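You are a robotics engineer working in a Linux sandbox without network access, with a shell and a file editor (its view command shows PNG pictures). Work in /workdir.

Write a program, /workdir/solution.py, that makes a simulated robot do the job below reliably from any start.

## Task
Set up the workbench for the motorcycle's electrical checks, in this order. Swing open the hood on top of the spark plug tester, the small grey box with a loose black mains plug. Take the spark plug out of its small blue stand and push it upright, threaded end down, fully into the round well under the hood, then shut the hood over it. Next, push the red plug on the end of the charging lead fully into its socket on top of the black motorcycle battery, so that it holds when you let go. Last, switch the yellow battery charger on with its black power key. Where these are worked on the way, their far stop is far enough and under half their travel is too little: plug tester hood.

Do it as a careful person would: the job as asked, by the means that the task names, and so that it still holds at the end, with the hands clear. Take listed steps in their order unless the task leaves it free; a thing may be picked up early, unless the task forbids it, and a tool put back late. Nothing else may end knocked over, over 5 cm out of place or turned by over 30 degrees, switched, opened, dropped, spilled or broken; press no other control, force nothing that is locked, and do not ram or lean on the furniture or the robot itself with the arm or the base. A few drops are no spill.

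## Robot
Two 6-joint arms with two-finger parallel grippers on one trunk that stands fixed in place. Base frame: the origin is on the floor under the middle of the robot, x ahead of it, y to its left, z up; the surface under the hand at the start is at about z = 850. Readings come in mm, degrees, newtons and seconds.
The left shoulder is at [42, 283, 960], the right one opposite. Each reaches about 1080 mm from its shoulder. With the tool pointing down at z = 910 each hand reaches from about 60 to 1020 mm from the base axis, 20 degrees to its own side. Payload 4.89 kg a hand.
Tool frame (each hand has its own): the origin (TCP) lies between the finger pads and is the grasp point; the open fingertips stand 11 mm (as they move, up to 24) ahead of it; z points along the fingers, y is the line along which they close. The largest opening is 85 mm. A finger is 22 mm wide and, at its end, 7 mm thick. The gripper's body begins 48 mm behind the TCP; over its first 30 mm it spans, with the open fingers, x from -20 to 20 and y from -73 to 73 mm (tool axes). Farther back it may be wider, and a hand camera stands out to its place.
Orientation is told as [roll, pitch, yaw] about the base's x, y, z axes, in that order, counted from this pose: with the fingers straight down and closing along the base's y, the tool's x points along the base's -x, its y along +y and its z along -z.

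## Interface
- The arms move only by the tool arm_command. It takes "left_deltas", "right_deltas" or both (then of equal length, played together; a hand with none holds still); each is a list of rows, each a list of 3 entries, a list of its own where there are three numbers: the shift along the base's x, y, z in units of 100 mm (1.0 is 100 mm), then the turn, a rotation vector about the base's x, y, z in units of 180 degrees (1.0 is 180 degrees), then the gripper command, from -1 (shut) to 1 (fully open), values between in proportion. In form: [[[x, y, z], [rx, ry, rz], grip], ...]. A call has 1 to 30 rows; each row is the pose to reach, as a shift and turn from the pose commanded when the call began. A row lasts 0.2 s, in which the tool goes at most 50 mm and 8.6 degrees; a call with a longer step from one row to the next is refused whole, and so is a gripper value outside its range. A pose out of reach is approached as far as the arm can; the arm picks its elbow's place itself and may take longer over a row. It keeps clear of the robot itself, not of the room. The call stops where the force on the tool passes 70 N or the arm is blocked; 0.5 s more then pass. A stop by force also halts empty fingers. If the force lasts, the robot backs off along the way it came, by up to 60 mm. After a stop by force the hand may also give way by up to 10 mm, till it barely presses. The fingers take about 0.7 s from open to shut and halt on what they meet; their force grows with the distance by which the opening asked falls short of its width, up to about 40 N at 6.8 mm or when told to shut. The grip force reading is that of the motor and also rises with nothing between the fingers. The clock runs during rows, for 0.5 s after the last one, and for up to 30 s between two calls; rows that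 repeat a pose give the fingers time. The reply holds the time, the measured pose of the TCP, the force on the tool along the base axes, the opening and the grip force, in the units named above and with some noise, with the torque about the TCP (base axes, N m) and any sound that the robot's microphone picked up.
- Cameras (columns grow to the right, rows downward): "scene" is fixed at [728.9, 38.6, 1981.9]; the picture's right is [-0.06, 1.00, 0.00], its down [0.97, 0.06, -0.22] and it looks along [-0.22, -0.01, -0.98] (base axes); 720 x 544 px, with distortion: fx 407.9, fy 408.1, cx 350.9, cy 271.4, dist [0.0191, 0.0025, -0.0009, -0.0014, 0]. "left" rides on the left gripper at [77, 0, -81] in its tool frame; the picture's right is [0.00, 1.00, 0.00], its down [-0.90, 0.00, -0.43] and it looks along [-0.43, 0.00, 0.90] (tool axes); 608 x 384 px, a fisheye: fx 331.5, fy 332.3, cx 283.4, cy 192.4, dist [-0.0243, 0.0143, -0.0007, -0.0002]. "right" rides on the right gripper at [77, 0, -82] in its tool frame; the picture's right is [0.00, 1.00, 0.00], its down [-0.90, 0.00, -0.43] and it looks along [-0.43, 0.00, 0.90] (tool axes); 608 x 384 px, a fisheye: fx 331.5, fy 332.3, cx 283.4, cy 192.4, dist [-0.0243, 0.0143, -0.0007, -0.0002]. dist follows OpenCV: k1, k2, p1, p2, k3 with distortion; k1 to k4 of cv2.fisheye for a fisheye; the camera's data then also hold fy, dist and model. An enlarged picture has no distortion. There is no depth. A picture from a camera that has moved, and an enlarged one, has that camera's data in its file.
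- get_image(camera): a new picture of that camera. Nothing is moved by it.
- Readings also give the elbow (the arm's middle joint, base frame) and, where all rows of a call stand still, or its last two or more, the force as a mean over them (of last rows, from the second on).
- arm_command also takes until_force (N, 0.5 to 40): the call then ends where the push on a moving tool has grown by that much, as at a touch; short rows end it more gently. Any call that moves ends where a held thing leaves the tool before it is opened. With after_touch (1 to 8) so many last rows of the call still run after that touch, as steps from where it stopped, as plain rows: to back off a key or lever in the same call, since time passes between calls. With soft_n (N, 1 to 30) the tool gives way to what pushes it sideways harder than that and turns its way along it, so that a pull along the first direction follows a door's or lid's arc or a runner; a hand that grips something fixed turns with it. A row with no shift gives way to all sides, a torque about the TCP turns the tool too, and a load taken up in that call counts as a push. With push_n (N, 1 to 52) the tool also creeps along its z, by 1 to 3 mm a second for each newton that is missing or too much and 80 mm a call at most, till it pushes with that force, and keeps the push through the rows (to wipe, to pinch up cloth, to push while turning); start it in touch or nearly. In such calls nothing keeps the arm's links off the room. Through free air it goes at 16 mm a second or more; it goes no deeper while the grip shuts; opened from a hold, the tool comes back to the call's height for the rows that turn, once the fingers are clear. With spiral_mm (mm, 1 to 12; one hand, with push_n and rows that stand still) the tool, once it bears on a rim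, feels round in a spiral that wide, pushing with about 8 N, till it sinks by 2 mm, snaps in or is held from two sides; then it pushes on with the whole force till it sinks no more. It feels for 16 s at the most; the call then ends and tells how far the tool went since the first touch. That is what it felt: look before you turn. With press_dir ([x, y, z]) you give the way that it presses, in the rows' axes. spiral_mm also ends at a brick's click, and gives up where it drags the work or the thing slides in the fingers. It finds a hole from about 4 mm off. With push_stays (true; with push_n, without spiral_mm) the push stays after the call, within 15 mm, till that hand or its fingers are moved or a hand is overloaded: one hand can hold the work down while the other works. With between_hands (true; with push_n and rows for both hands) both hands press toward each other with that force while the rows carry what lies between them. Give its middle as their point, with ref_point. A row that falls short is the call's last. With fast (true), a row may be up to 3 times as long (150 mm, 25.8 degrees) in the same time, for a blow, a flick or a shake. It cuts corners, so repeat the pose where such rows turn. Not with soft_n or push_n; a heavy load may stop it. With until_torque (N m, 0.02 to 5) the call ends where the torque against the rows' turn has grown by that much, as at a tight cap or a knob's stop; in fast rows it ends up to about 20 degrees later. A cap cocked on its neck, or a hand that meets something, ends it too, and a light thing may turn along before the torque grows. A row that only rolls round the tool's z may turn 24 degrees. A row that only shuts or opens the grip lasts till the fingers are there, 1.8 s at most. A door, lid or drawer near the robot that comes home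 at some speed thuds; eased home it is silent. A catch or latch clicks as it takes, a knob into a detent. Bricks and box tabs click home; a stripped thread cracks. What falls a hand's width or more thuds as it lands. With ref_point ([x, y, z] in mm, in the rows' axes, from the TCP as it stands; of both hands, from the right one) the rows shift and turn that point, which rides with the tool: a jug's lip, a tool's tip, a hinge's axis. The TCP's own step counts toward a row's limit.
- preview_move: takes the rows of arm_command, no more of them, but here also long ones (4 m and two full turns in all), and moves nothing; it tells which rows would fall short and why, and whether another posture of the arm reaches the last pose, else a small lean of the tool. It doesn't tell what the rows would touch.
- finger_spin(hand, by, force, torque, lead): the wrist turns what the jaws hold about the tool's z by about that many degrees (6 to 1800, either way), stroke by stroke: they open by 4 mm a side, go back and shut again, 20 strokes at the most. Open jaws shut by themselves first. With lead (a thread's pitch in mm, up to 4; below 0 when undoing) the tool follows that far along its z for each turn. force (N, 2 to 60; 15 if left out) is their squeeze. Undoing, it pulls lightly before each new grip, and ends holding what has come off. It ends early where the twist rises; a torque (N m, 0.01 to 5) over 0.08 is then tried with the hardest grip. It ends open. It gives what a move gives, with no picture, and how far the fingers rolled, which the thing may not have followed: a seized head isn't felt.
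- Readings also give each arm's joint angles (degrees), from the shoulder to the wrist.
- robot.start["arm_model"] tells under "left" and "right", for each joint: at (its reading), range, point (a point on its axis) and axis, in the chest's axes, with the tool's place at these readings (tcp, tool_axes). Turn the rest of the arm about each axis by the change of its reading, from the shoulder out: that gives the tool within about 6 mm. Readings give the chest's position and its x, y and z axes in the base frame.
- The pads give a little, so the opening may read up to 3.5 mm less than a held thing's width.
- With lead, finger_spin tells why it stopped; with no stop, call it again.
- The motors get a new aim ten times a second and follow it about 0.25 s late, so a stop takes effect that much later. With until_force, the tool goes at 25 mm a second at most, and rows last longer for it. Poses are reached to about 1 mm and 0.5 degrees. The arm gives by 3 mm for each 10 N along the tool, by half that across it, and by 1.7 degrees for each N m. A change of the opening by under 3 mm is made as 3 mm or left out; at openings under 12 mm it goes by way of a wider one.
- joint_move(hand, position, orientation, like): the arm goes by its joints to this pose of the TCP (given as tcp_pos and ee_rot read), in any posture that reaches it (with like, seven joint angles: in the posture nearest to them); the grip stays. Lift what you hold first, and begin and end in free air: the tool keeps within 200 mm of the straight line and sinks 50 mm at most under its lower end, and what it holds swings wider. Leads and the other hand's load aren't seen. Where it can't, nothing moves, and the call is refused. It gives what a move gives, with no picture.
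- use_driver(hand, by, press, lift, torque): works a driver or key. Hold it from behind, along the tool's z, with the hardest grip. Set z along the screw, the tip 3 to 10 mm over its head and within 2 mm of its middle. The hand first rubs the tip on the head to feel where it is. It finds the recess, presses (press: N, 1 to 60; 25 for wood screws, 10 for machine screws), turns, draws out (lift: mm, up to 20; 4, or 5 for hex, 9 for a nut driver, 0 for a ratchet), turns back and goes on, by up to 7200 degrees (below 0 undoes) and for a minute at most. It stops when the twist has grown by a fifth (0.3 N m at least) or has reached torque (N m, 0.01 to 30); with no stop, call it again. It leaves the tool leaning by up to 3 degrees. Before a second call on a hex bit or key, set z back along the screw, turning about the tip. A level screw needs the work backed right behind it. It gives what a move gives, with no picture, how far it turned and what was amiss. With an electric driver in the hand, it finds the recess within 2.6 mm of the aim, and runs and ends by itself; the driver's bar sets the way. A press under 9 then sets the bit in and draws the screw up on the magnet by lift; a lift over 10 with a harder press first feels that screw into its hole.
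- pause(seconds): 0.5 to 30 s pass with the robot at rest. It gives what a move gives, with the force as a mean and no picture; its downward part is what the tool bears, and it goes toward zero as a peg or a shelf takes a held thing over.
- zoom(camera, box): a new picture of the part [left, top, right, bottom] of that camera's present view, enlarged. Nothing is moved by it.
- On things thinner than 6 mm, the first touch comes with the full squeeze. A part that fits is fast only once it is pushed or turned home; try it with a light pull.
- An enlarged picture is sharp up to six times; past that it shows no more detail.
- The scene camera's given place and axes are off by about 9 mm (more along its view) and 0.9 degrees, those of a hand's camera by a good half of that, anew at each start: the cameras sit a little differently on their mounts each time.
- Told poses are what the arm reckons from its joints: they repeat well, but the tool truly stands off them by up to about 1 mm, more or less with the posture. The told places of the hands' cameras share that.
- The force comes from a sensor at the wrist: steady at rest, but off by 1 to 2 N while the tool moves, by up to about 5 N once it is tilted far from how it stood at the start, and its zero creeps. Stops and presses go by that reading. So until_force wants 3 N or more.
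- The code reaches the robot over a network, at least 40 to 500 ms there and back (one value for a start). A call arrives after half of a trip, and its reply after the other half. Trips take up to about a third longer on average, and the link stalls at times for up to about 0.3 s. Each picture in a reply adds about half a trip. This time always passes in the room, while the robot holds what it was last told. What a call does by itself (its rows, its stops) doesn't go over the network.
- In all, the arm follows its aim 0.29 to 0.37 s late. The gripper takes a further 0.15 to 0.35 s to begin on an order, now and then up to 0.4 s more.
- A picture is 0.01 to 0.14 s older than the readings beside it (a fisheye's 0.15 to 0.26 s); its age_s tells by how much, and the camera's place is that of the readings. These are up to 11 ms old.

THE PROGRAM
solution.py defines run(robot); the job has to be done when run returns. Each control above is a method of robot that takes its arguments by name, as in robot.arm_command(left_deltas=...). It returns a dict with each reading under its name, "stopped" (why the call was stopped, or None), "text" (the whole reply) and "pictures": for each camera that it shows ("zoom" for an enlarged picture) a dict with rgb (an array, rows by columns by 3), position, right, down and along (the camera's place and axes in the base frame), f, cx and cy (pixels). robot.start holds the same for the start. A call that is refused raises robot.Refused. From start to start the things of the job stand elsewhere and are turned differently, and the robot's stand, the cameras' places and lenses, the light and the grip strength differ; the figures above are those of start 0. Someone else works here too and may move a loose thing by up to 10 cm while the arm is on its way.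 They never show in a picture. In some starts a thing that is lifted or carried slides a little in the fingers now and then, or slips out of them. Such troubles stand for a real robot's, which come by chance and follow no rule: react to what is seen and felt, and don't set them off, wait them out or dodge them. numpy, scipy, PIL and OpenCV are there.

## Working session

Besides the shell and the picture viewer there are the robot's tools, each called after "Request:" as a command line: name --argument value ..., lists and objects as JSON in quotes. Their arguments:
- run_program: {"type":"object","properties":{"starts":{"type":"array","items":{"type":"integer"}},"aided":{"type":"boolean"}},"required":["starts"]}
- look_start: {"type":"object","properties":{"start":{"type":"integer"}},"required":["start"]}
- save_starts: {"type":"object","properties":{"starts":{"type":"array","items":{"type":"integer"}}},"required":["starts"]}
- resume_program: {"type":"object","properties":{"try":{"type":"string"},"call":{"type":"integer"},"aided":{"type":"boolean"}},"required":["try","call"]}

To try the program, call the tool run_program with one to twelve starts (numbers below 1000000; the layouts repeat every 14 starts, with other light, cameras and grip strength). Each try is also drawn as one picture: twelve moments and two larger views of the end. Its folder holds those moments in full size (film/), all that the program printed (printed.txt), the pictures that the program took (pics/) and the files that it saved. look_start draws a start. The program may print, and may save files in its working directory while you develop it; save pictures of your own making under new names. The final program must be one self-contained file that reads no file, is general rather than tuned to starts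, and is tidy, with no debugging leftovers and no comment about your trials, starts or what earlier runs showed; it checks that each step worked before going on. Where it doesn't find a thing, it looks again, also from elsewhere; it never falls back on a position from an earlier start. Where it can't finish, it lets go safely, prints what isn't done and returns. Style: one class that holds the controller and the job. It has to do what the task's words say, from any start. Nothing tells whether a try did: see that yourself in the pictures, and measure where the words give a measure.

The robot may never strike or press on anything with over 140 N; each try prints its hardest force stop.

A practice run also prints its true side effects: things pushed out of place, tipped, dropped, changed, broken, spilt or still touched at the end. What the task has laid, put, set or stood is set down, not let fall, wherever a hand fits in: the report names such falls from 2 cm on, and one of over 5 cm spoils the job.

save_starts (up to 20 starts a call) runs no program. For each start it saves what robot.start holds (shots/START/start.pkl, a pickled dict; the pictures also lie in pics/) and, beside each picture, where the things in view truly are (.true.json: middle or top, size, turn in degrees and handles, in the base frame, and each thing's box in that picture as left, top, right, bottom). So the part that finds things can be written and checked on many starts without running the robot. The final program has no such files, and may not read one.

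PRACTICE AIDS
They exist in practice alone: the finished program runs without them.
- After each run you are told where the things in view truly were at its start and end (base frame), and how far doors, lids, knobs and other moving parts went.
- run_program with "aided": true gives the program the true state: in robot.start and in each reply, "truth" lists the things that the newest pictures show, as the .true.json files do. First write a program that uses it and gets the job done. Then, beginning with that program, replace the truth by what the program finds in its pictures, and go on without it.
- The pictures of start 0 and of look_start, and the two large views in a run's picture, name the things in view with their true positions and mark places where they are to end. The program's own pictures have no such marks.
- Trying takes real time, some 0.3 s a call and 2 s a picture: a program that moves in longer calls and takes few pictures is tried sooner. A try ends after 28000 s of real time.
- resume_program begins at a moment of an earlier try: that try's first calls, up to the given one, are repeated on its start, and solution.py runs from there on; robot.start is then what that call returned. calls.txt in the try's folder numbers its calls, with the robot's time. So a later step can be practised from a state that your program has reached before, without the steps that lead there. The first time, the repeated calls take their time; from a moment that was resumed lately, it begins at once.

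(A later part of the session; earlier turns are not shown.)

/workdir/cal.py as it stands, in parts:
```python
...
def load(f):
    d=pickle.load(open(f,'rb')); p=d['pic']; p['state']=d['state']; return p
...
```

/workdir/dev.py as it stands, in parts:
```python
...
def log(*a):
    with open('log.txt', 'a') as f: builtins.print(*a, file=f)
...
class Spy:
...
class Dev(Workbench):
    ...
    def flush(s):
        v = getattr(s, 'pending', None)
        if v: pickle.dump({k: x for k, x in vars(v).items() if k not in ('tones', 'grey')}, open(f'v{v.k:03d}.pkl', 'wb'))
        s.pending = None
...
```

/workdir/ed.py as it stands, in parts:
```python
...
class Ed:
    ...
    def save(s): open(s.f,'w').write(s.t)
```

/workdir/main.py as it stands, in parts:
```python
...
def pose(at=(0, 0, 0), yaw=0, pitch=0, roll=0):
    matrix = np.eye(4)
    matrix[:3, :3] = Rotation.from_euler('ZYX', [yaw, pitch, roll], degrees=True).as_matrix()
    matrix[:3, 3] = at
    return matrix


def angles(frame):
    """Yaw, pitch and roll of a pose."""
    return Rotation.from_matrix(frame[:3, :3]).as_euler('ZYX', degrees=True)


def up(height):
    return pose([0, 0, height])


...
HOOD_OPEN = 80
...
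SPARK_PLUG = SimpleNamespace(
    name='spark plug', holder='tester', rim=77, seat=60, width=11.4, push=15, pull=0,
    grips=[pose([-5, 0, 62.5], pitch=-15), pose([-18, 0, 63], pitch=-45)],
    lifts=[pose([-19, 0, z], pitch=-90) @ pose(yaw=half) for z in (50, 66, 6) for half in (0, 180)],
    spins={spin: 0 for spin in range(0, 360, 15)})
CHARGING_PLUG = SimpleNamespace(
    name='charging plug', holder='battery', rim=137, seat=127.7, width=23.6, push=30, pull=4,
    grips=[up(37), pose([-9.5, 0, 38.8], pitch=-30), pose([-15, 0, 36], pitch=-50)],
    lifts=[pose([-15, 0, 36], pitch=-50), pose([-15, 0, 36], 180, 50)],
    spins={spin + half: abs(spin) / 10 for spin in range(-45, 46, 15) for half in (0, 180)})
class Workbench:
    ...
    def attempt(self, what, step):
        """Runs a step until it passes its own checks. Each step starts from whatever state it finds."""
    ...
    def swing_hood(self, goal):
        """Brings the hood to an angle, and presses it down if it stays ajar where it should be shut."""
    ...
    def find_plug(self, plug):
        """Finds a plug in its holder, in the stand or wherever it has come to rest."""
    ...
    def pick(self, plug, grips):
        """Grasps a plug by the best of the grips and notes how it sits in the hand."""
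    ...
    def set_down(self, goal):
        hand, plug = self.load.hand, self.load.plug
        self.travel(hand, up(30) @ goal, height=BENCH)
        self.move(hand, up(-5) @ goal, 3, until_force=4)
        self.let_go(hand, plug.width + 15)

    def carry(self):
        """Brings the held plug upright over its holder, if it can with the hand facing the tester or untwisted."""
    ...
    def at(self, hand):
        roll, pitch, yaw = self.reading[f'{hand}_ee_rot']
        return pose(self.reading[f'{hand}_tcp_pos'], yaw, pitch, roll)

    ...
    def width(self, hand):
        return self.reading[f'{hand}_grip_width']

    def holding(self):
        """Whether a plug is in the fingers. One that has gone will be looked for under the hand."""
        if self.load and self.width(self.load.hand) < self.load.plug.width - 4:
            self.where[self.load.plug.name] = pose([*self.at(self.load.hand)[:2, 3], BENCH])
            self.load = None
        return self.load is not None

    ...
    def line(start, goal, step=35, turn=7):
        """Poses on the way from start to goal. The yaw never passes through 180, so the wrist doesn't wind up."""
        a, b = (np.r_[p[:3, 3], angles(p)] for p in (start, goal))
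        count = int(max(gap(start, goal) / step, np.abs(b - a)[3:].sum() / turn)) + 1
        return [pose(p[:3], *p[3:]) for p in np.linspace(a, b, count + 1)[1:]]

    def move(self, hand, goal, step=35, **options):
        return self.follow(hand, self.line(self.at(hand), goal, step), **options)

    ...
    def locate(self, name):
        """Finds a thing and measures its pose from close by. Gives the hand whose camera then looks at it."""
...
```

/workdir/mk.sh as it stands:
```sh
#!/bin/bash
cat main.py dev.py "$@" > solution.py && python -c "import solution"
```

Request:
resume_program --try "032_start2007" --call 240 --aided true

```text
start 2007: the program ran to its end; ended at 383 s after 18 calls; force stops 0; side effects: charge plug is still touched; picture: runs/033_start2007/film.png
truly, at the start (base frame, mm): plug tester hood middle [385.0, -50.0, 973.0], turned to -0.0 degrees (shut 0.0, open 80.0); spark plug middle [420.0, 193.0, 896.0], turned -90.0 degrees; plug tester well top [400.0, -50.0, 910.0], turned -90.0 degrees; motorcycle battery middle [657.0, 165.0, 921.0], turned 88.0 degrees; charger power key middle [935.0, 108.0, 924.0], slid to -0.0 (shut 0.0, open 2.0); plug test key middle [310.0, -99.0, 911.0], slid to -0.0 (shut 0.0, open 2.0); spark plug tester middle [364.0, -50.0, 889.0], turned -90.0 degrees; spark plug tester cord middle [391.0, -159.0, 868.0]; spark plug tester plug middle [440.0, -200.0, 871.0], turned -90.0 degrees; spark plug stand middle [420.0, 170.0, 861.0], turned -90.0 degrees; sponge middle [530.0, -205.0, 866.0]; copper paste tin middle [525.0, 260.0, 863.0], turned -90.0 degrees
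truly, at the end (base frame, mm): plug tester hood middle [385.0, -50.0, 973.0], turned to 0.1 degrees (shut 0.0, open 80.0); plug tester well top [400.0, -50.0, 910.0], turned -90.0 degrees; motorcycle battery middle [657.0, 165.0, 921.0], turned 88.0 degrees; charger power key middle [935.0, 108.0, 924.0], slid to -0.0 (shut 0.0, open 2.0); charging plug middle [657.0, 165.0, 1001.0], turned -80.0 degrees; spanner middle [580.0, 120.0, 854.0], turned -90.0 degrees; charging lead middle [804.0, 199.0, 891.0]; copper paste tin middle [525.0, 260.0, 863.0], turned -90.0 degrees; bronze bush middle [720.0, 350.0, 890.0], slid to 0.0 (shut 0.0, open 26.0); radiator cap middle [635.0, 330.0, 856.0], turned -90.0 degrees; suspension rocker middle [720.0, 350.0, 864.0], turned -90.0 degrees; charger voltage slider middle [936.0, 173.0, 930.0], slid to 24.0 (shut 0.0, open 24.0); front sprocket middle [700.0, -70.0, 854.0], turned -90.0 degrees; spark plug stand middle [420.0, 170.0, 861.0], turned -90.0 degrees; bath timer dial middle [812.0, -105.0, 914.0], turned to 0.0 degrees (shut 0.0, open 90.0); battery charger middle [960.0, 150.0, 887.0], turned -90.0 degrees
truly, parts that move: plug tester hood turns from 0 (shut) to 80 (open) degrees: -0 at the start, -0 to 80 on the way, 0.1 at the end; charger power key slides from 0 (shut) to 2 (open) mm: -0 at the start, -0 to -0 on the way, -0 at the end; plug test key slides from 0 (shut) to 2 (open) mm: -0 at the start, -0 to -0 on the way, -0 at the end; bronze bush slides from 0 (shut) to 26 (open) mm: 0 at the start, 0 to 0 on the way, 0 at the end; press ram slides from 0 (shut) to 36 (open) mm: 0 at the start, 0 to 0 on the way, 0 at the end; press lever turns from 0 (shut) to 114 (open) degrees: 0 at the start, 0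 to 0 on the way, 0 at the end; bath timer dial turns from 0 (shut) to 90 (open) degrees: 0 at the start, 0 to 0 on the way, 0 at the end; bath start key slides from 0 (shut) to 2 (open) mm: -0 at the start, -0 to -0 on the way, -0 at the end
```

```bash
cd /workdir; cat runs/033_start2007/log.txt; ls runs/033_start2007/pics | tail -30 | tr '\n' ' '
```

```text
start [ 656.6  163.1 1044. ] [-1.9 -0.3 -0.1] F [-0.4 -0.2 -0.2] T [-0.1 -0.6 -0.1] w 24.2 38.6 {'centre': [654.0, 164.0, 1019.0], 'yaw': -81.0, 'tilt': 22, 'foot_top_z': [1001.0, 1038.0]}
      clock: 366.8 | left_tcp_pos: [656.6, 163.1, 1044.0] | left_ee_rot: [-0.1, -0.3, -1.9] | le ... []
{'name': 'motorcycle battery', 'centre': [657.0, 165.0, 921.0], 'size': [152.0, 89.0, 143.0], 'yaw': 88.0, 'tilt': 0, 'foot_top_z': [850.0, 992.0]} ['plug tester hood', 'spark plug', 'plug tester well', 'motorcycle battery', 'charger power key', 'charging plug', 'charging lead', 'spanner', 'copper paste tin', 'bronze bush', 'radiator cap', 'suspension rocker', 'spark plug stand', 'charger voltage slider', 'front sprocket', 'bath timer dial']
[]
   #4 l [ 656.8  163.3 1027. ] [-0.1 -0.3 -1.9] F [0.4 0.8 1. ] w 24.2  stopped in row 12 (left hand): touch; the commanded pose now lies on t
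touch [ 656.8  163.3 1027. ] [-1.9 -0.3 -0.1] F [0.4 0.8 1. ] T [-1.2 -0.2 -0.1] w 24.2 39.1 {'centre': [654.0, 164.0, 1003.0], 'yaw': -81.0, 'tilt': 22, 'foot_top_z': [984.0, 1021.0]}
      clock: 369.8 | left_tcp_pos: [656.8, 163.3, 1027.0] | left_ee_rot: [-0.1, -0.3, -1.9] | le ... ["left joints allow a turn about the tool's z of: [180.0, -160.0]", "stopped in row 12 (left hand): the force on the tool changed by as much as was asked; the commanded pose now lies on the row's line, as far along as the tool got"]
   #7 l [ 657.3  163.6 1026.7] [-0.2 -0.4 -2. ] F [-0.2  1.3  6.9] w 24.2 PUSH 
push8 [ 657.3  163.6 1026.7] [-2.  -0.4 -0.2] F [-0.2  1.3  6.9] T [-1.4  0.4 -0.2] w 24.2 38.3 {'centre': [655.0, 164.0, 1002.0], 'yaw': -81.0, 'tilt': 22, 'foot_top_z': [984.0, 1021.0]}
      clock: 373.1 | left_tcp_pos: [657.3, 163.6, 1026.7] | left_ee_rot: [-0.2, -0.4, -2.0] | le ... ["left joints allow a turn about the tool's z of: [180.0, -160.0]"]
   #10 l [ 657.1  163.7 1026.6] [-0.2 -0.5 -1.9] F [ 0.9  3.1 12.9] w 24.2 PUSH 
push14 [ 657.1  163.7 1026.6] [-1.9 -0.5 -0.2] F [ 0.9  3.1 12.9] T [-1.5  0.4 -0.2] w 24.2 39.2 {'centre': [655.0, 164.0, 1002.0], 'yaw': -81.0, 'tilt': 22, 'foot_top_z': [983.0, 1021.0]}
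      clock: 376.4 | left_tcp_pos: [657.1, 163.7, 1026.6] | left_ee_rot: [-0.2, -0.5, -1.9] | le ... ["left joints allow a turn about the tool's z of: [180.0, -160.0]"]
   #13 l [ 658.4  164.2 1025.7] [-0.2 -0.9 -1.9] F [ 5.1  1.9 20.6] w 23.8 PUSH 
push20 [ 658.4  164.2 1025.7] [-1.9 -0.9 -0.2] F [ 5.1  1.9 20.6] T [-0.6  0.5  0.2] w 23.8 38.9 {'centre': [656.0, 165.0, 1001.0], 'yaw': -80.0, 'tilt': 23, 'foot_top_z': [982.0, 1020.0]}
      clock: 379.6 | left_tcp_pos: [658.4, 164.2, 1025.7] | left_ee_rot: [-0.2, -0.9, -1.9] | le ... ["left joints allow a turn about the tool's z of: [180.0, -160.0]"]
   #16 l [ 660.   164.2 1024. ] [-0.2 -1.1 -1.9] F [ 6.6  4.1 30.2] w 23.0 PUSH 
push30 [ 660.   164.2 1024. ] [-1.9 -1.1 -0.2] F [ 6.6  4.1 30.2] T [-0.9  0.7 -0.1] w 23.0 38.6 {'centre': [657.0, 165.0, 1001.0], 'yaw': -80.0, 'tilt': 28, 'foot_top_z': [981.0, 1020.0]}
      clock: 382.9 | left_tcp_pos: [660.0, 164.2, 1024.0] | left_ee_rot: [-0.2, -1.1, -1.9] | le ... ["left joints allow a turn about the tool's z of: [180.0, -160.0]"]
279_left.json 279_left.png 280_scene.json 280_scene.png 282_left.json 282_left.png 283_scene.json 283_scene.png 285_left.json 285_left.png 286_scene.json 286_scene.png 288_left.json 288_left.png 289_scene.json 289_scene.png 291_left.json 291_left.png 292_scene.json 292_scene.png 294_left.json 294_left.png 295_scene.json 295_scene.png 
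```

```bash
cd /workdir; cat > exr2.py <<'E'


def run(robot):
    r = Spy(robot)
    w = Workbench.__new__(Workbench)
    w.robot = r; w.reading = r.pause(seconds=0.5); w.load = None; w.opening = {'left': 0, 'right': 85}
    hand = 'left'
    def show(tag):
        r.get_image(camera='left')
        t = r.T.get('charging plug', {})
        log(tag, w.at(hand)[:3, 3], angles(w.at(hand)), 'F', np.array(w.reading['left_contact_force']), 'T', np.array(w.reading['left_torque']) * 10, 'w', w.width(hand), w.reading['left_gripper_force'], {k: x for k, x in t.items() if k not in ('box', 'name', 'size')})
    show('start')
    w.move(hand, up(25) @ w.at(hand), 8); show('up25')
    p = w.at(hand).copy(); p[2, 3] = 1054
    for q in w.line(w.at(hand), p, 35):
        w.move(hand, q); show('up')
    for q in w.line(w.at(hand), pose([622, 204, 1054], -2), 35):
        w.move(hand, q); show('over')
E
./mk.sh exr2.py
```

```text
(no output)
```

Request:
resume_program --try "032_start2007" --call 228 --aided true

```text
start 2007: the program ran to its end; ended at 368 s after 28 calls; force stops 0; side effects: charge plug is still touched; picture: runs/034_start2007/film.png
truly, at the start (base frame, mm): plug tester hood middle [385.0, -50.0, 973.0], turned to -0.0 degrees (shut 0.0, open 80.0); spark plug middle [420.0, 193.0, 896.0], turned -90.0 degrees; plug tester well top [400.0, -50.0, 910.0], turned -90.0 degrees; motorcycle battery middle [657.0, 165.0, 921.0], turned 88.0 degrees; charger power key middle [935.0, 108.0, 924.0], slid to -0.0 (shut 0.0, open 2.0); plug test key middle [310.0, -99.0, 911.0], slid to -0.0 (shut 0.0, open 2.0); spark plug tester middle [364.0, -50.0, 889.0], turned -90.0 degrees; spark plug tester cord middle [391.0, -159.0,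 868.0]; spark plug tester plug middle [440.0, -200.0, 871.0], turned -90.0 degrees; spark plug stand middle [420.0, 170.0, 861.0], turned -90.0 degrees; sponge middle [530.0, -205.0, 866.0]; copper paste tin middle [525.0, 260.0, 863.0], turned -90.0 degrees
truly, at the end (base frame, mm): plug tester hood middle [385.0, -50.0, 973.0], turned to 0.1 degrees (shut 0.0, open 80.0); plug tester well top [400.0, -50.0, 910.0], turned -90.0 degrees; motorcycle battery middle [657.0, 165.0, 921.0], turned 88.0 degrees; charger power key middle [935.0, 108.0, 924.0], slid to -0.0 (shut 0.0, open 2.0); charging plug middle [620.0, 205.0, 1031.0], turned -86.0 degrees; charging lead middle [785.0, 204.0, 907.0]; copper paste tin middle [525.0, 260.0, 863.0], turned -90.0 degrees; spanner middle [580.0, 120.0, 854.0], turned -90.0 degrees; radiator cap middle [635.0, 330.0, 856.0], turned -90.0 degrees; bronze bush middle [720.0, 350.0, 890.0], slid to 0.0 (shut 0.0, open 26.0); suspension rocker middle [720.0, 350.0, 864.0], turned -90.0 degrees; spark plug stand middle [420.0, 170.0, 861.0], turned -90.0 degrees; charger voltage slider middle [936.0, 173.0, 930.0], slid to 24.0 (shut 0.0, open 24.0); press ram middle [910.0, 390.0, 1045.0], slid to 0.0 (shut 0.0, open 36.0); front sprocket middle [700.0, -70.0, 854.0], turned -90.0 degrees; measuring jug middle [530.0, -570.0, 922.0], turned -90.0 degrees
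truly, parts that move: plug tester hood turns from 0 (shut) to 80 (open) degrees: -0 at the start, -0 to 80 on the way, 0.1 at the end; charger power key slides from 0 (shut) to 2 (open) mm: -0 at the start, -0 to -0 on the way, -0 at the end; plug test key slides from 0 (shut) to 2 (open) mm: -0 at the start, -0 to -0 on the way, -0 at the end; bronze bush slides from 0 (shut) to 26 (open) mm: 0 at the start, 0 to 0 on the way, 0 at the end; press ram slides from 0 (shut) to 36 (open) mm: 0 at the start, 0 to 0 on the way, 0 at the end; press lever turns from 0 (shut) to 114 (open) degrees: 0 at the start, 0 to 0 on the way, 0 at the end; bath timer dial turns from 0 (shut) to 90 (open) degrees: 0 at the start, 0 to 0 on the way, 0 at the end; bath start key slides from 0 (shut) to 2 (open) mm: -0 at the start, -0 to -0 on the way, -0 at the end
```

```bash
cd /workdir; cat runs/034_start2007/log.txt; python - <<'E'
from PIL import Image, ImageDraw
import glob
fs=sorted(glob.glob('runs/034_start2007/pics/*_left.png'))[-13:]
fs=[fs[i] for i in (0,2,4,6,9,12)]
W=Image.new('RGB',(1500,640))
for i,f in enumerate(fs):
    im=Image.open(f); im.thumbnail((500,320)); W.paste(im,(i%3*500,i//3*320)); ImageDraw.Draw(W).text((i%3*500+2,i//3*320+2),f.split('/')[-1],fill='yellow')
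W.save('tmp/a.png')
E
```

```text
start [750.   33.7 888.3] [-1.9 -0.3 -0.1] F [0.3 0.4 1.3] T [-0.5  0.3  0. ] w 24.2 38.9 {'centre': [750.0, 35.0, 865.0], 'yaw': -90.0, 'tilt': 0, 'foot_top_z': [850.0, 880.0]}
up25 [749.9  33.9 913.4] [-1.9 -0.3 -0.1] F [-0.1  0.8  0. ] T [-0.9  0.   0. ] w 24.2 38.2 {'centre': [750.0, 35.0, 890.0], 'yaw': -90.0, 'tilt': 0, 'foot_top_z': [875.0, 905.0]}
up [750.1  33.9 942. ] [-1.9 -0.3 -0.1] F [-0.7  0.3 -0.2] T [-0.5 -1.1  0. ] w 24.6 22.7 {'centre': [749.0, 35.0, 918.0], 'yaw': -85.0, 'tilt': 13, 'foot_top_z': [900.0, 936.0]}
up [749.5  33.1 968.9] [-1.9 -0.2 -0.1] F [-0.2  0.8  0. ] T [-1.1 -0.2  0.1] w 24.2 38.9 {'centre': [748.0, 34.0, 945.0], 'yaw': -85.0, 'tilt': 13, 'foot_top_z': [927.0, 962.0]}
up [750.   34.7 998.2] [-1.9 -0.3 -0.1] F [-0.2  0.3 -0.2] T [-0.5 -0.2  0. ] w 24.2 38.7 {'centre': [749.0, 35.0, 974.0], 'yaw': -85.0, 'tilt': 13, 'foot_top_z': [957.0, 992.0]}
up [ 749.6   33.6 1025.1] [-1.9 -0.3 -0.1] F [ 0.3  0.5 -0.2] T [-0.7  0.4  0. ] w 24.2 39.1 {'centre': [748.0, 34.0, 1002.0], 'yaw': -85.0, 'tilt': 13, 'foot_top_z': [984.0, 1019.0]}
up [ 750.2   34.1 1054.5] [-1.9 -0.2 -0.1] F [-0.4  0.7 -0.3] T [-1.1 -0.3  0.1] w 24.2 38.5 {'centre': [749.0, 35.0, 1030.0], 'yaw': -85.0, 'tilt': 13, 'foot_top_z': [1013.0, 1048.0]}
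over [ 732.1   58.4 1054.3] [-1.9 -0.3 -0.1] F [-0.2  0.3 -0.1] T [-0.4 -0.4  0. ] w 24.2 38.7 {'centre': [731.0, 59.0, 1030.0], 'yaw': -85.0, 'tilt': 13, 'foot_top_z': [1013.0, 1048.0]}
over [ 713.5   81.9 1054.2] [-1.9 -0.3 -0.1] F [0.2 0.3 0.2] T [-0.6  0.3  0.1] w 24.2 39.0 {'centre': [712.0, 83.0, 1030.0], 'yaw': -85.0, 'tilt': 13, 'foot_top_z': [1013.0, 1048.0]}
over [ 695.   107.7 1054.3] [-1.9 -0.1 -0.1] F [ 0.  -0.1 -0.3] T [-0.3  0.  -0.2] w 24.2 39.0 {'centre': [694.0, 108.0, 1031.0], 'yaw': -85.0, 'tilt': 13, 'foot_top_z': [1013.0, 1048.0]}
over [ 677.2  130.6 1054.1] [-2.   0.   0.1] F [-0.2  0.3 -0.5] T [-0.8 -0.2  0. ] w 24.2 38.4 {'centre': [676.0, 131.0, 1031.0], 'yaw': -85.0, 'tilt': 13, 'foot_top_z': [1013.0, 1048.0]}
over [ 658.2  155.7 1054.8] [-2.   0.   0.1] F [0.4 0.3 0.4] T [-0.8  0.3 -0.1] w 24.2 39.0 {'centre': [657.0, 156.0, 1031.0], 'yaw': -85.0, 'tilt': 13, 'foot_top_z': [1013.0, 1049.0]}
over [ 641.3  179.7 1053.4] [-2.   0.   0.1] F [ 0.2 -0.2 -0.2] T [-0.1  0.  -0.1] w 24.2 38.5 {'centre': [640.0, 180.0, 1030.0], 'yaw': -85.0, 'tilt': 13, 'foot_top_z': [1012.0, 1047.0]}
over [ 621.6  204.2 1054.1] [-2.1 -0.1 -0.1] F [ 0.4 -0.2 -0.6] T [-0.2 -0.1 -0.3] w 24.2 39.1 {'centre': [620.0, 205.0, 1031.0], 'yaw': -86.0, 'tilt': 13, 'foot_top_z': [1013.0, 1048.0]}
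```

View /workdir/tmp/a.png

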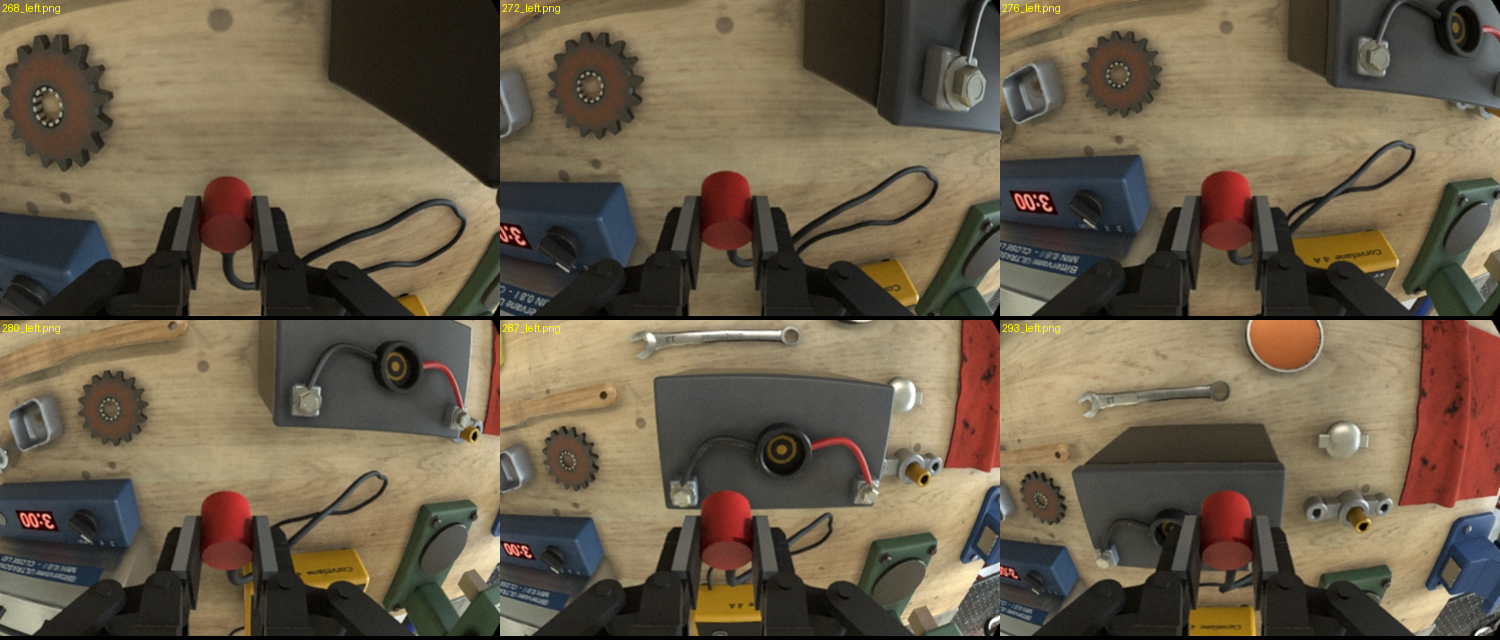

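```bash
cd /workdir; cat > exhold.py <<'E'


class Fault(Dev):
    def measure_hold(s):
        l = s.load; before = l.hold
        super().measure_hold()
        v = s.lastview; v.hold_before = before; v.hold_true = s.true; v.at = s.at(l.hand); v.plugname = l.plug.name
        s.flush(); l.hold = before
        raise ValueError('enough')
    def run(s):
        rng = np.random.default_rng(int(abs(s.at('left')[0, 3]) * 10 + s.lens['left']['f'] * 100))
        s.attempt('survey', s.survey)
        s.locate('tester')
        for plug, es in ((CHARGING_PLUG, [0, *rng.uniform(-32, 25, 4)]), (SPARK_PLUG, [0, *rng.uniform(-22, 15, 2)])):
            if plug is SPARK_PLUG: s.attempt('hood', lambda: s.swing_hood(HOOD_OPEN))
            for e in es:
                try:
                    s.find_plug(plug)
                    c = [0, 0, -15] if plug is CHARGING_PLUG else [0, 0, -12]
                    P = pose(c) @ pose(pitch=e) @ inv(pose(c))
                    slide = rng.uniform(-2, 2)
                    s.pick(plug, [up(slide) @ g @ P for g in plug.grips[:1]])
                    s.true = s.load.hold; s.load.hold = P @ s.true @ up(slide)
                    log('PIVOT', plug.name, round(e, 1), round(slide, 1))
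                    try: s.carry()
                    except ValueError: pass
                    s.load.hold = s.true
                    s.set_down(s.load.origin)
                except RuntimeError as t:
                    log('TROUBLE', t)
                    if s.holding(): s.set_down(s.load.origin)
Dev = Fault
E
./mk.sh exhold.py
```

```text
(no output)
```

Request:
run_program --starts '[2007,2004,0,1,3,6,8,11]' --aided true

```text
start 2007: the program ran to its end; ended at 670 s after 447 calls; force stops 0; side effects: none; picture: runs/035_start2007/film.png
truly, at the start (base frame, mm): plug tester hood middle [385.0, -50.0, 973.0], turned to -0.0 degrees (shut 0.0, open 80.0); spark plug middle [420.0, 193.0, 896.0], turned -90.0 degrees; plug tester well top [400.0, -50.0, 910.0], turned -90.0 degrees; motorcycle battery middle [657.0, 165.0, 921.0], turned 88.0 degrees; charger power key middle [935.0, 108.0, 924.0], slid to -0.0 (shut 0.0, open 2.0); plug test key middle [310.0, -99.0, 911.0], slid to -0.0 (shut 0.0, open 2.0); spark plug tester middle [364.0, -50.0, 889.0], turned -90.0 degrees; spark plug tester cord middle [391.0, -159.0, 868.0]; spark plug tester plug middle [440.0, -200.0, 871.0], turned -90.0 degrees; spark plug stand middle [420.0, 170.0, 861.0], turned -90.0 degrees; sponge middle [530.0, -205.0, 866.0]; copper paste tin middle [525.0, 260.0, 863.0], turned -90.0 degrees
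truly, at the end (base frame, mm): plug tester hood middle [489.0, -50.0, 975.0], turned to 80.0 degrees (shut 0.0, open 80.0); spark plug middle [419.0, 192.0, 896.0], turned -79.0 degrees; plug tester well top [400.0, -50.0, 910.0], turned -90.0 degrees; motorcycle battery middle [657.0, 165.0, 921.0], turned 88.0 degrees; charger power key middle [935.0, 108.0, 924.0], slid to -0.0 (shut 0.0, open 2.0); spark plug stand middle [420.0, 170.0, 861.0], turned -90.0 degrees; copper paste tin middle [525.0, 260.0, 863.0], turned -90.0 degrees; spanner middle [580.0, 120.0, 854.0], turned -90.0 degrees; spark plug tester middle [364.0, -50.0, 889.0], turned -90.0 degrees; radiator cap middle [635.0, 330.0, 856.0], turned -90.0 degrees; plug test key middle [310.0, -99.0, 911.0], slid to -0.0 (shut 0.0, open 2.0); spark plug tester cord middle [391.0, -159.0, 868.0]; bronze bush middle [720.0, 350.0, 890.0], slid to 0.0 (shut 0.0, open 26.0); measuring jug middle [530.0, -570.0, 922.0], turned -90.0 degrees; suspension rocker middle [720.0, 350.0, 864.0], turned -90.0 degrees; lid middle [540.0, -750.0, 1065.0], turned -180.0 degrees
truly, parts that move: plug tester hood turns from 0 (shut) to 80 (open) degrees: -0 at the start, -0 to 80 on the way, 80 at the end; charger power key slides from 0 (shut) to 2 (open) mm: -0 at the start, -0 to -0 on the way, -0 at the end; plug test key slides from 0 (shut) to 2 (open) mm: -0 at the start, -0 to -0 on the way, -0 at the end; bronze bush slides from 0 (shut) to 26 (open) mm: 0 at the start, 0 to 0 on the way, 0 at the end; press ram slides from 0 (shut) to 36 (open) mm: 0 at the start, 0 to 0 on the way, 0 at the end; press lever turns from 0 (shut) to 114 (open) degrees: 0 at the start, 0 to 0 on the way, 0 at the end; bath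 timer dial turns from 0 (shut) to 90 (open) degrees: 0 at the start, 0 to 0 on the way, 0 at the end; bath start key slides from 0 (shut) to 2 (open) mm: -0 at the start, -0 to -0 on the way, -0 at the end

start 2004: the program ran to its end; ended at 841 s after 471 calls; force stops 0; side effects: none; picture: runs/035_start2004/film.png
truly, at the start (base frame, mm): plug tester hood middle [385.0, -100.0, 973.0], turned to -0.0 degrees (shut 0.0, open 80.0); spark plug middle [420.0, 143.0, 896.0], turned -90.0 degrees; motorcycle battery middle [690.0, 87.0, 921.0], turned -179.0 degrees; charger power key middle [935.0, 58.0, 924.0], slid to -0.0 (shut 0.0, open 2.0); plug test key middle [310.0, -149.0, 911.0], slid to -0.0 (shut 0.0, open 2.0); spark plug tester middle [364.0, -100.0, 889.0], turned -90.0 degrees; spark plug tester cord middle [391.0, -209.0, 868.0]; spark plug tester plug middle [440.0, -250.0, 871.0], turned -90.0 degrees
truly, at the end (base frame, mm): plug tester hood middle [489.0, -100.0, 975.0], turned to 80.0 degrees (shut 0.0, open 80.0); spark plug middle [421.0, 143.0, 896.0], turned -90.0 degrees; plug tester well top [400.0, -100.0, 910.0], turned -90.0 degrees; motorcycle battery middle [690.0, 87.0, 921.0], turned -179.0 degrees; charger power key middle [935.0, 58.0, 924.0], slid to -0.0 (shut 0.0, open 2.0); spark plug stand middle [420.0, 120.0, 861.0], turned -90.0 degrees; copper paste tin middle [525.0, 210.0, 863.0], turned -90.0 degrees; spanner middle [580.0, 70.0, 854.0], turned -90.0 degrees; spark plug tester middle [364.0, -100.0, 889.0], turned -90.0 degrees; radiator cap middle [635.0, 280.0, 856.0], turned -90.0 degrees; plug test key middle [310.0, -149.0, 911.0], slid to -0.0 (shut 0.0, open 2.0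); spark plug tester cord middle [391.0, -209.0, 868.0]; bronze bush middle [720.0, 300.0, 890.0], slid to 0.0 (shut 0.0, open 26.0); suspension rocker middle [720.0, 300.0, 864.0], turned -90.0 degrees; measuring jug middle [530.0, -620.0, 922.0], turned -90.0 degrees; spark plug tester plug middle [440.0, -250.0, 871.0], turned -90.0 degrees
truly, parts that move: plug tester hood turns from 0 (shut) to 80 (open) degrees: -0 at the start, -0 to 80 on the way, 80 at the end; charger power key slides from 0 (shut) to 2 (open) mm: -0 at the start, -0 to -0 on the way, -0 at the end; plug test key slides from 0 (shut) to 2 (open) mm: -0 at the start, -0 to -0 on the way, -0 at the end; press ram slides from 0 (shut) to 36 (open) mm: 0 at the start, 0 to 0 on the way, 0 at the end; bronze bush slides from 0 (shut) to 26 (open) mm: 0 at the start, 0 to 0 on the way, 0 at the end; bath start key slides from 0 (shut) to 2 (open) mm: -0 at the start, -0 to -0 on the way, -0 at the end; bath timer dial turns from 0 (shut) to 90 (open) degrees: 0 at the start, 0 to 0 on the way, 0 at the end; charger voltage slider slides from 0 (shut) to 24 (open) mm: 24 at the start, 24 to 24 on the way, 24 at the end

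start 0: the program ran to its end; ended at 735 s after 435 calls; force stops 0; side effects: none; picture: runs/035_start0/film.png
truly, at the start (base frame, mm): plug tester hood middle [385.0, -50.0, 973.0], turned to -0.0 degrees (shut 0.0, open 80.0); spark plug middle [420.0, 192.0, 896.0], turned -90.0 degrees; plug tester well top [400.0, -50.0, 910.0], turned -90.0 degrees; motorcycle battery middle [682.0, 155.0, 921.0], turned -85.0 degrees; charger power key middle [935.0, 108.0, 924.0], slid to -0.0 (shut 0.0, open 2.0); plug test key middle [310.0, -99.0, 911.0], slid to -0.0 (shut 0.0, open 2.0); spark plug tester middle [364.0, -50.0, 889.0], turned -90.0 degrees; spark plug tester cord middle [391.0, -159.0, 868.0]; spark plug tester plug middle [440.0, -200.0, 871.0], turned -90.0 degrees; sponge middle [530.0, -205.0, 866.0]; spark plug stand middle [420.0, 170.0, 861.0], turned -90.0 degrees; copper paste tin middle [525.0, 260.0, 863.0], turned -90.0 degrees; wire brush middle [625.0, -110.0, 870.0], turned -90.0 degrees
truly, at the end (base frame, mm): plug tester hood middle [489.0, -50.0, 975.0], turned to 80.0 degrees (shut 0.0, open 80.0); spark plug middle [421.0, 193.0, 896.0], turned -90.0 degrees; plug tester well top [401.0, -50.0, 910.0], turned -90.0 degrees; motorcycle battery middle [682.0, 155.0, 921.0], turned -85.0 degrees; charger power key middle [935.0, 108.0, 924.0], slid to -0.0 (shut 0.0, open 2.0); spark plug stand middle [420.0, 170.0, 861.0], turned -90.0 degrees; copper paste tin middle [525.0, 260.0, 863.0], turned -90.0 degrees; spanner middle [580.0, 120.0, 854.0], turned -90.0 degrees; spark plug tester middle [365.0, -50.0, 889.0], turned -90.0 degrees; radiator cap middle [635.0, 330.0, 856.0], turned -90.0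 degrees; plug test key middle [311.0, -99.0, 911.0], slid to -0.0 (shut 0.0, open 2.0); spark plug tester cord middle [391.0, -159.0, 868.0]; bronze bush middle [720.0, 350.0, 890.0], slid to 0.0 (shut 0.0, open 26.0); measuring jug middle [530.0, -570.0, 922.0], turned -90.0 degrees; suspension rocker middle [720.0, 350.0, 864.0], turned -90.0 degrees; lid middle [540.0, -750.0, 1065.0], turned 180.0 degrees
truly, parts that move: plug tester hood turns from 0 (shut) to 80 (open) degrees: -0 at the start, -0 to 80 on the way, 80 at the end; charger power key slides from 0 (shut) to 2 (open) mm: -0 at the start, -0 to -0 on the way, -0 at the end; plug test key slides from 0 (shut) to 2 (open) mm: -0 at the start, -0 to -0 on the way, -0 at the end; bronze bush slides from 0 (shut) to 26 (open) mm: 0 at the start, 0 to 0 on the way, 0 at the end; press ram slides from 0 (shut) to 36 (open) mm: 0 at the start, 0 to 0 on the way, 0 at the end; press lever turns from 0 (shut) to 114 (open) degrees: 0 at the start, 0 to 0 on the way, 0 at the end; bath timer dial turns from 0 (shut) to 90 (open) degrees: 0 at the start, 0 to 0 on the way, 0 at the end; bath start key slides from 0 (shut) to 2 (open) mm: -0 at the start, -0 to -0 on the way, -0 at the end

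start 1: the program ran to its end; ended at 720 s after 457 calls; force stops 0; side effects: none; picture: runs/035_start1/film.png
truly, at the start (base frame, mm): plug tester hood middle [385.0, -50.0, 973.0], turned to -0.0 degrees (shut 0.0, open 80.0); spark plug middle [420.0, 193.0, 896.0], turned -90.0 degrees; plug tester well top [400.0, -50.0, 910.0], turned -90.0 degrees; motorcycle battery middle [684.0, 176.0, 921.0], turned 89.0 degrees; charger power key middle [935.0, 108.0, 924.0], slid to -0.0 (shut 0.0, open 2.0); plug test key middle [310.0, -99.0, 911.0], slid to -0.0 (shut 0.0, open 2.0); spark plug tester plug middle [440.0, -200.0, 871.0], turned -90.0 degrees; spark plug tester middle [364.0, -50.0, 889.0], turned -90.0 degrees; spark plug tester cord middle [391.0, -159.0, 868.0]; sponge middle [530.0, -205.0, 866.0]; wire brush middle [625.0, -110.0, 870.0], turned -90.0 degrees; float bowl middle [700.0, -178.0, 867.0], turned -80.0 degrees; front sprocket middle [700.0, -70.0, 854.0], turned -90.0 degrees; spark plug stand middle [420.0, 170.0, 861.0], turned -90.0 degrees; copper paste tin middle [525.0, 260.0, 863.0], turned -90.0 degrees; spanner middle [580.0, 120.0, 854.0], turned -90.0 degrees
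truly, at the end (base frame, mm): plug tester hood middle [489.0, -50.0, 975.0], turned to 80.0 degrees (shut 0.0, open 80.0); spark plug middle [420.0, 192.0, 896.0], turned -90.0 degrees; plug tester well top [400.0, -50.0, 910.0], turned -90.0 degrees; motorcycle battery middle [684.0, 176.0, 921.0], turned 89.0 degrees; charger power key middle [935.0, 108.0, 924.0], slid to -0.0 (shut 0.0, open 2.0); spark plug stand middle [420.0, 170.0, 861.0], turned -90.0 degrees; copper paste tin middle [525.0, 260.0, 863.0], turned -90.0 degrees; spanner middle [580.0, 120.0, 854.0], turned -90.0 degrees; spark plug tester middle [364.0, -50.0, 889.0], turned -90.0 degrees; radiator cap middle [635.0, 330.0, 856.0], turned -90.0 degrees; plug test key middle [311.0, -99.0, 911.0], slid to -0.0 (shut 0.0, open 2.0); bronze bush middle [720.0, 350.0, 890.0], slid to 0.0 (shut 0.0, open 26.0); suspension rocker middle [720.0, 350.0, 864.0], turned -90.0 degrees; spark plug tester cord middle [391.0, -159.0, 868.0]; measuring jug middle [530.0, -570.0, 922.0], turned -90.0 degrees; lid middle [540.0, -750.0, 1065.0], turned -180.0 degrees
truly, parts that move: plug tester hood turns from 0 (shut) to 80 (open) degrees: -0 at the start, -0 to 80 on the way, 80 at the end; charger power key slides from 0 (shut) to 2 (open) mm: -0 at the start, -0 to -0 on the way, -0 at the end; plug test key slides from 0 (shut) to 2 (open) mm: -0 at the start, -0 to -0 on the way, -0 at the end; bronze bush slides from 0 (shut) to 26 (open) mm: 0 at the start, 0 to 0 on the way, 0 at the end; press ram slides from 0 (shut) to 36 (open) mm: 0 at the start, 0 to 0 on the way, 0 at the end; press lever turns from 0 (shut) to 114 (open) degrees: 0 at the start, 0 to 0 on the way, 0 at the end; bath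 timer dial turns from 0 (shut) to 90 (open) degrees: 0 at the start, 0 to 0 on the way, 0 at the end; bath start key slides from 0 (shut) to 2 (open) mm: -0 at the start, -0 to -0 on the way, -0 at the end

start 3: the program ran to its end; ended at 696 s after 435 calls; force stops 0; side effects: none; picture: runs/035_start3/film.png
truly, at the start (base frame, mm): plug tester hood middle [385.0, -50.0, 973.0], turned to -0.0 degrees (shut 0.0, open 80.0); spark plug middle [420.0, 192.0, 896.0], turned -90.0 degrees; plug tester well top [400.0, -50.0, 910.0], turned -90.0 degrees; motorcycle battery middle [676.0, 195.0, 921.0], turned 86.0 degrees; charger power key middle [935.0, 108.0, 924.0], slid to -0.0 (shut 0.0, open 2.0); plug test key middle [310.0, -99.0, 911.0], slid to -0.0 (shut 0.0, open 2.0); spark plug tester plug middle [440.0, -200.0, 871.0], turned -90.0 degrees; spark plug tester cord middle [391.0, -159.0, 868.0]; spark plug tester middle [364.0, -50.0, 889.0], turned -90.0 degrees; sponge middle [530.0, -205.0, 866.0]; copper paste tin middle [525.0, 260.0, 863.0], turned -90.0 degrees; wire brush middle [625.0, -110.0, 870.0], turned -90.0 degrees; spark plug stand middle [420.0, 170.0, 861.0], turned -90.0 degrees; radiator cap middle [635.0, 330.0, 856.0], turned -90.0 degrees; bronze bush middle [720.0, 350.0, 890.0], slid to 0.0 (shut 0.0, open 26.0); float bowl middle [700.0, -178.0, 867.0], turned -80.0 degrees
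truly, at the end (base frame, mm): plug tester hood middle [489.0, -50.0, 975.0], turned to 80.0 degrees (shut 0.0, open 80.0); spark plug middle [422.0, 193.0, 896.0], turned -108.0 degrees; plug tester well top [400.0, -50.0, 910.0], turned -90.0 degrees; motorcycle battery middle [676.0, 195.0, 921.0], turned 86.0 degrees; charger power key middle [935.0, 108.0, 924.0], slid to -0.0 (shut 0.0, open 2.0); spark plug stand middle [421.0, 170.0, 861.0], turned -90.0 degrees; copper paste tin middle [525.0, 260.0, 863.0], turned -90.0 degrees; spanner middle [580.0, 120.0, 854.0], turned -90.0 degrees; spark plug tester middle [364.0, -50.0, 889.0], turned -90.0 degrees; radiator cap middle [635.0, 330.0, 856.0], turned -90.0 degrees; plug test key middle [310.0, -99.0, 911.0], slid to -0.0 (shut 0.0, open 2.0); spark plug tester cord middle [391.0, -159.0, 868.0]; measuring jug middle [530.0, -570.0, 922.0], turned -90.0 degrees; bronze bush middle [720.0, 350.0, 890.0], slid to 0.0 (shut 0.0, open 26.0); suspension rocker middle [720.0, 350.0, 864.0], turned -90.0 degrees; lid middle [540.0, -750.0, 1065.0], turned 180.0 degrees
truly, parts that move: plug tester hood turns from 0 (shut) to 80 (open) degrees: -0 at the start, -0 to 80 on the way, 80 at the end; charger power key slides from 0 (shut) to 2 (open) mm: -0 at the start, -0 to -0 on the way, -0 at the end; plug test key slides from 0 (shut) to 2 (open) mm: -0 at the start, -0 to -0 on the way, -0 at the end; bronze bush slides from 0 (shut) to 26 (open) mm: 0 at the start, 0 to 0 on the way, 0 at the end; press ram slides from 0 (shut) to 36 (open) mm: 0 at the start, 0 to 0 on the way, 0 at the end; press lever turns from 0 (shut) to 114 (open) degrees: 0 at the start, 0 to 0 on the way, 0 at the end; bath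 timer dial turns from 0 (shut) to 90 (open) degrees: 0 at the start, 0 to 0 on the way, 0 at the end; bath start key slides from 0 (shut) to 2 (open) mm: -0 at the start, -0 to -0 on the way, -0 at the end

start 6: the program ran to its end; ended at 738 s after 450 calls; force stops 0; side effects: charge plug tipped; picture: runs/035_start6/film.png
truly, at the start (base frame, mm): plug tester hood middle [385.0, -50.0, 973.0], turned to -0.0 degrees (shut 0.0, open 80.0); spark plug middle [420.0, 193.0, 896.0], turned -90.0 degrees; plug tester well top [400.0, -50.0, 910.0], turned -90.0 degrees; motorcycle battery middle [697.0, 158.0, 921.0], turned -91.0 degrees; charger power key middle [935.0, 108.0, 924.0], slid to -0.0 (shut 0.0, open 2.0); plug test key middle [310.0, -99.0, 911.0], slid to -0.0 (shut 0.0, open 2.0); copper paste tin middle [525.0, 260.0, 863.0], turned -90.0 degrees; spark plug tester middle [364.0, -50.0, 889.0], turned -90.0 degrees; spark plug tester plug middle [440.0, -200.0, 871.0], turned -90.0 degrees; spark plug tester cord middle [391.0, -159.0, 868.0]; radiator cap middle [635.0, 330.0, 856.0], turned -90.0 degrees; bronze bush middle [720.0, 350.0, 890.0], slid to 0.0 (shut 0.0, open 26.0); spark plug stand middle [420.0, 170.0, 861.0], turned -90.0 degrees
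truly, at the end (base frame, mm): plug tester hood middle [489.0, -51.0, 975.0], turned to 80.0 degrees (shut 0.0, open 80.0); spark plug middle [422.0, 193.0, 896.0], turned -96.0 degrees; plug tester well top [400.0, -50.0, 910.0], turned -90.0 degrees; motorcycle battery middle [697.0, 158.0, 921.0], turned -91.0 degrees; charger power key middle [935.0, 108.0, 924.0], slid to -0.0 (shut 0.0, open 2.0); spark plug stand middle [421.0, 171.0, 861.0], turned -90.0 degrees; copper paste tin middle [525.0, 260.0, 863.0], turned -90.0 degrees; spanner middle [580.0, 120.0, 854.0], turned -90.0 degrees; spark plug tester middle [364.0, -50.0, 889.0], turned -90.0 degrees; radiator cap middle [635.0, 330.0, 856.0], turned -90.0 degrees; plug test key middle [310.0, -99.0, 911.0], slid to -0.0 (shut 0.0, open 2.0); bronze bush middle [720.0, 350.0, 890.0], slid to 0.0 (shut 0.0, open 26.0); suspension rocker middle [720.0, 350.0, 864.0], turned -90.0 degrees; spark plug tester cord middle [391.0, -159.0, 868.0]; measuring jug middle [530.0, -570.0, 922.0], turned -90.0 degrees; lid middle [540.0, -750.0, 1065.0], turned -180.0 degrees
truly, parts that move: plug tester hood turns from 0 (shut) to 80 (open) degrees: -0 at the start, -0 to 80 on the way, 80 at the end; charger power key slides from 0 (shut) to 2 (open) mm: -0 at the start, -0 to -0 on the way, -0 at the end; plug test key slides from 0 (shut) to 2 (open) mm: -0 at the start, -0 to -0 on the way, -0 at the end; bronze bush slides from 0 (shut) to 26 (open) mm: 0 at the start, 0 to 0 on the way, 0 at the end; press ram slides from 0 (shut) to 36 (open) mm: 0 at the start, 0 to 0 on the way, 0 at the end; press lever turns from 0 (shut) to 114 (open) degrees: 0 at the start, 0 to 0 on the way, 0 at the end; bath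 timer dial turns from 0 (shut) to 90 (open) degrees: 0 at the start, 0 to 0 on the way, 0 at the end; bath start key slides from 0 (shut) to 2 (open) mm: -0 at the start, -0 to -0 on the way, -0 at the end

start 8: the program ran to its end; ended at 758 s after 457 calls; force stops 0; side effects: none; picture: runs/035_start8/film.png
truly, at the start (base frame, mm): plug tester hood middle [385.0, 0.0, 973.0], turned to -0.0 degrees (shut 0.0, open 80.0); spark plug middle [420.0, 242.0, 896.0], turned -90.0 degrees; plug tester well top [400.0, 0.0, 910.0], turned -90.0 degrees; motorcycle battery middle [681.0, 233.0, 921.0], turned -103.0 degrees; charger power key middle [935.0, 158.0, 924.0], slid to -0.0 (shut 0.0, open 2.0); plug test key middle [310.0, -49.0, 911.0], slid to -0.0 (shut 0.0, open 2.0); spark plug tester middle [364.0, 0.0, 889.0], turned -90.0 degrees; spark plug tester plug middle [440.0, -150.0, 871.0], turned -90.0 degrees; spark plug tester cord middle [391.0, -109.0, 868.0]; copper paste tin middle [525.0, 310.0, 863.0], turned -90.0 degrees; sponge middle [530.0, -155.0, 866.0]; spark plug stand middle [420.0, 220.0, 861.0], turned -90.0 degrees
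truly, at the end (base frame, mm): plug tester hood middle [489.0, -2.0, 975.0], turned to 80.0 degrees (shut 0.0, open 80.0); spark plug middle [421.0, 242.0, 896.0], turned -90.0 degrees; plug tester well top [401.0, -1.0, 910.0], turned -90.0 degrees; motorcycle battery middle [681.0, 233.0, 921.0], turned -103.0 degrees; charger power key middle [935.0, 158.0, 924.0], slid to -0.0 (shut 0.0, open 2.0); spark plug stand middle [420.0, 220.0, 861.0], turned -90.0 degrees; copper paste tin middle [525.0, 310.0, 863.0], turned -90.0 degrees; spanner middle [580.0, 170.0, 854.0], turned -90.0 degrees; spark plug tester middle [365.0, -1.0, 889.0], turned -90.0 degrees; radiator cap middle [635.0, 380.0, 856.0], turned -90.0 degrees; plug test key middle [310.0, -49.0, 911.0], slid to -0.0 (shut 0.0, open 2.0); lid middle [540.0, -700.0, 1065.0], turned 180.0 degrees; measuring jug middle [530.0, -520.0, 922.0], turned -90.0 degrees; bronze bush middle [720.0, 400.0, 890.0], slid to 0.0 (shut 0.0, open 26.0); spark plug tester cord middle [391.0, -109.0, 868.0]; suspension rocker middle [720.0, 400.0, 864.0], turned -90.0 degrees
truly, parts that move: plug tester hood turns from 0 (shut) to 80 (open) degrees: -0 at the start, -0 to 80 on the way, 80 at the end; charger power key slides from 0 (shut) to 2 (open) mm: -0 at the start, -0 to -0 on the way, -0 at the end; plug test key slides from 0 (shut) to 2 (open) mm: -0 at the start, -0 to -0 on the way, -0 at the end; bronze bush slides from 0 (shut) to 26 (open) mm: 0 at the start, 0 to 0 on the way, 0 at the end; press ram slides from 0 (shut) to 36 (open) mm: 0 at the start, 0 to 0 on the way, 0 at the end; press lever turns from 0 (shut) to 114 (open) degrees: 0 at the start, 0 to 0 on the way, 0 at the end; bath timer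 dial turns from 0 (shut) to 90 (open) degrees: 0 at the start, 0 to 0 on the way, 0 at the end; bath start key slides from 0 (shut) to 2 (open) mm: -0 at the start, -0 to -0 on the way, -0 at the end

start 11: the program ran to its end; ended at 727 s after 469 calls; force stops 0; side effects: none; picture: runs/035_start11/film.png
truly, at the start (base frame, mm): plug tester hood middle [385.0, -50.0, 973.0], turned to -0.0 degrees (shut 0.0, open 80.0); spark plug middle [420.0, 192.0, 896.0], turned -90.0 degrees; motorcycle battery middle [685.0, 150.0, 921.0], turned -178.0 degrees; charger power key middle [935.0, 108.0, 924.0], slid to -0.0 (shut 0.0, open 2.0); plug test key middle [310.0, -99.0, 911.0], slid to -0.0 (shut 0.0, open 2.0); spark plug tester plug middle [440.0, -200.0, 871.0], turned -90.0 degrees; spark plug tester middle [364.0, -50.0, 889.0], turned -90.0 degrees; spark plug tester cord middle [391.0, -159.0, 868.0]; sponge middle [530.0, -205.0, 866.0]; wire brush middle [625.0, -110.0, 870.0], turned -90.0 degrees; spark plug stand middle [420.0, 170.0, 861.0], turned -90.0 degrees; copper paste tin middle [525.0, 260.0, 863.0], turned -90.0 degrees; float bowl middle [700.0, -178.0, 867.0], turned -80.0 degrees; front sprocket middle [700.0, -70.0, 854.0], turned -90.0 degrees; spanner middle [580.0, 120.0, 854.0], turned -90.0 degrees
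truly, at the end (base frame, mm): plug tester hood middle [489.0, -50.0, 975.0], turned to 80.0 degrees (shut 0.0, open 80.0); spark plug middle [421.0, 192.0, 896.0], turned -72.0 degrees; plug tester well top [400.0, -50.0, 910.0], turned -90.0 degrees; motorcycle battery middle [685.0, 150.0, 921.0], turned -178.0 degrees; charger power key middle [935.0, 108.0, 924.0], slid to -0.0 (shut 0.0, open 2.0); spark plug stand middle [420.0, 170.0, 861.0], turned -90.0 degrees; copper paste tin middle [525.0, 260.0, 863.0], turned -90.0 degrees; spanner middle [580.0, 120.0, 854.0], turned -90.0 degrees; spark plug tester middle [364.0, -50.0, 889.0], turned -90.0 degrees; radiator cap middle [635.0, 330.0, 856.0], turned -90.0 degrees; plug test key middle [310.0, -99.0, 911.0], slid to -0.0 (shut 0.0, open 2.0); measuring jug middle [530.0, -570.0, 922.0], turned -90.0 degrees; spark plug tester cord middle [391.0, -159.0, 868.0]; bronze bush middle [720.0, 350.0, 890.0], slid to 0.0 (shut 0.0, open 26.0); lid middle [540.0, -750.0, 1065.0], turned 180.0 degrees; suspension rocker middle [720.0, 350.0, 864.0], turned -90.0 degrees
truly, parts that move: plug tester hood turns from 0 (shut) to 80 (open) degrees: -0 at the start, -0 to 80 on the way, 80 at the end; charger power key slides from 0 (shut) to 2 (open) mm: -0 at the start, -0 to -0 on the way, -0 at the end; plug test key slides from 0 (shut) to 2 (open) mm: -0 at the start, -0 to -0 on the way, -0 at the end; bronze bush slides from 0 (shut) to 26 (open) mm: 0 at the start, 0 to 0 on the way, 0 at the end; press ram slides from 0 (shut) to 36 (open) mm: 0 at the start, 0 to 0 on the way, 0 at the end; press lever turns from 0 (shut) to 114 (open) degrees: 0 at the start, 0 to 0 on the way, 0 at the end; bath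 timer dial turns from 0 (shut) to 90 (open) degrees: 0 at the start, 0 to 0 on the way, 0 at the end; bath start key slides from 0 (shut) to 2 (open) mm: -0 at the start, -0 to -0 on the way, -0 at the end
```

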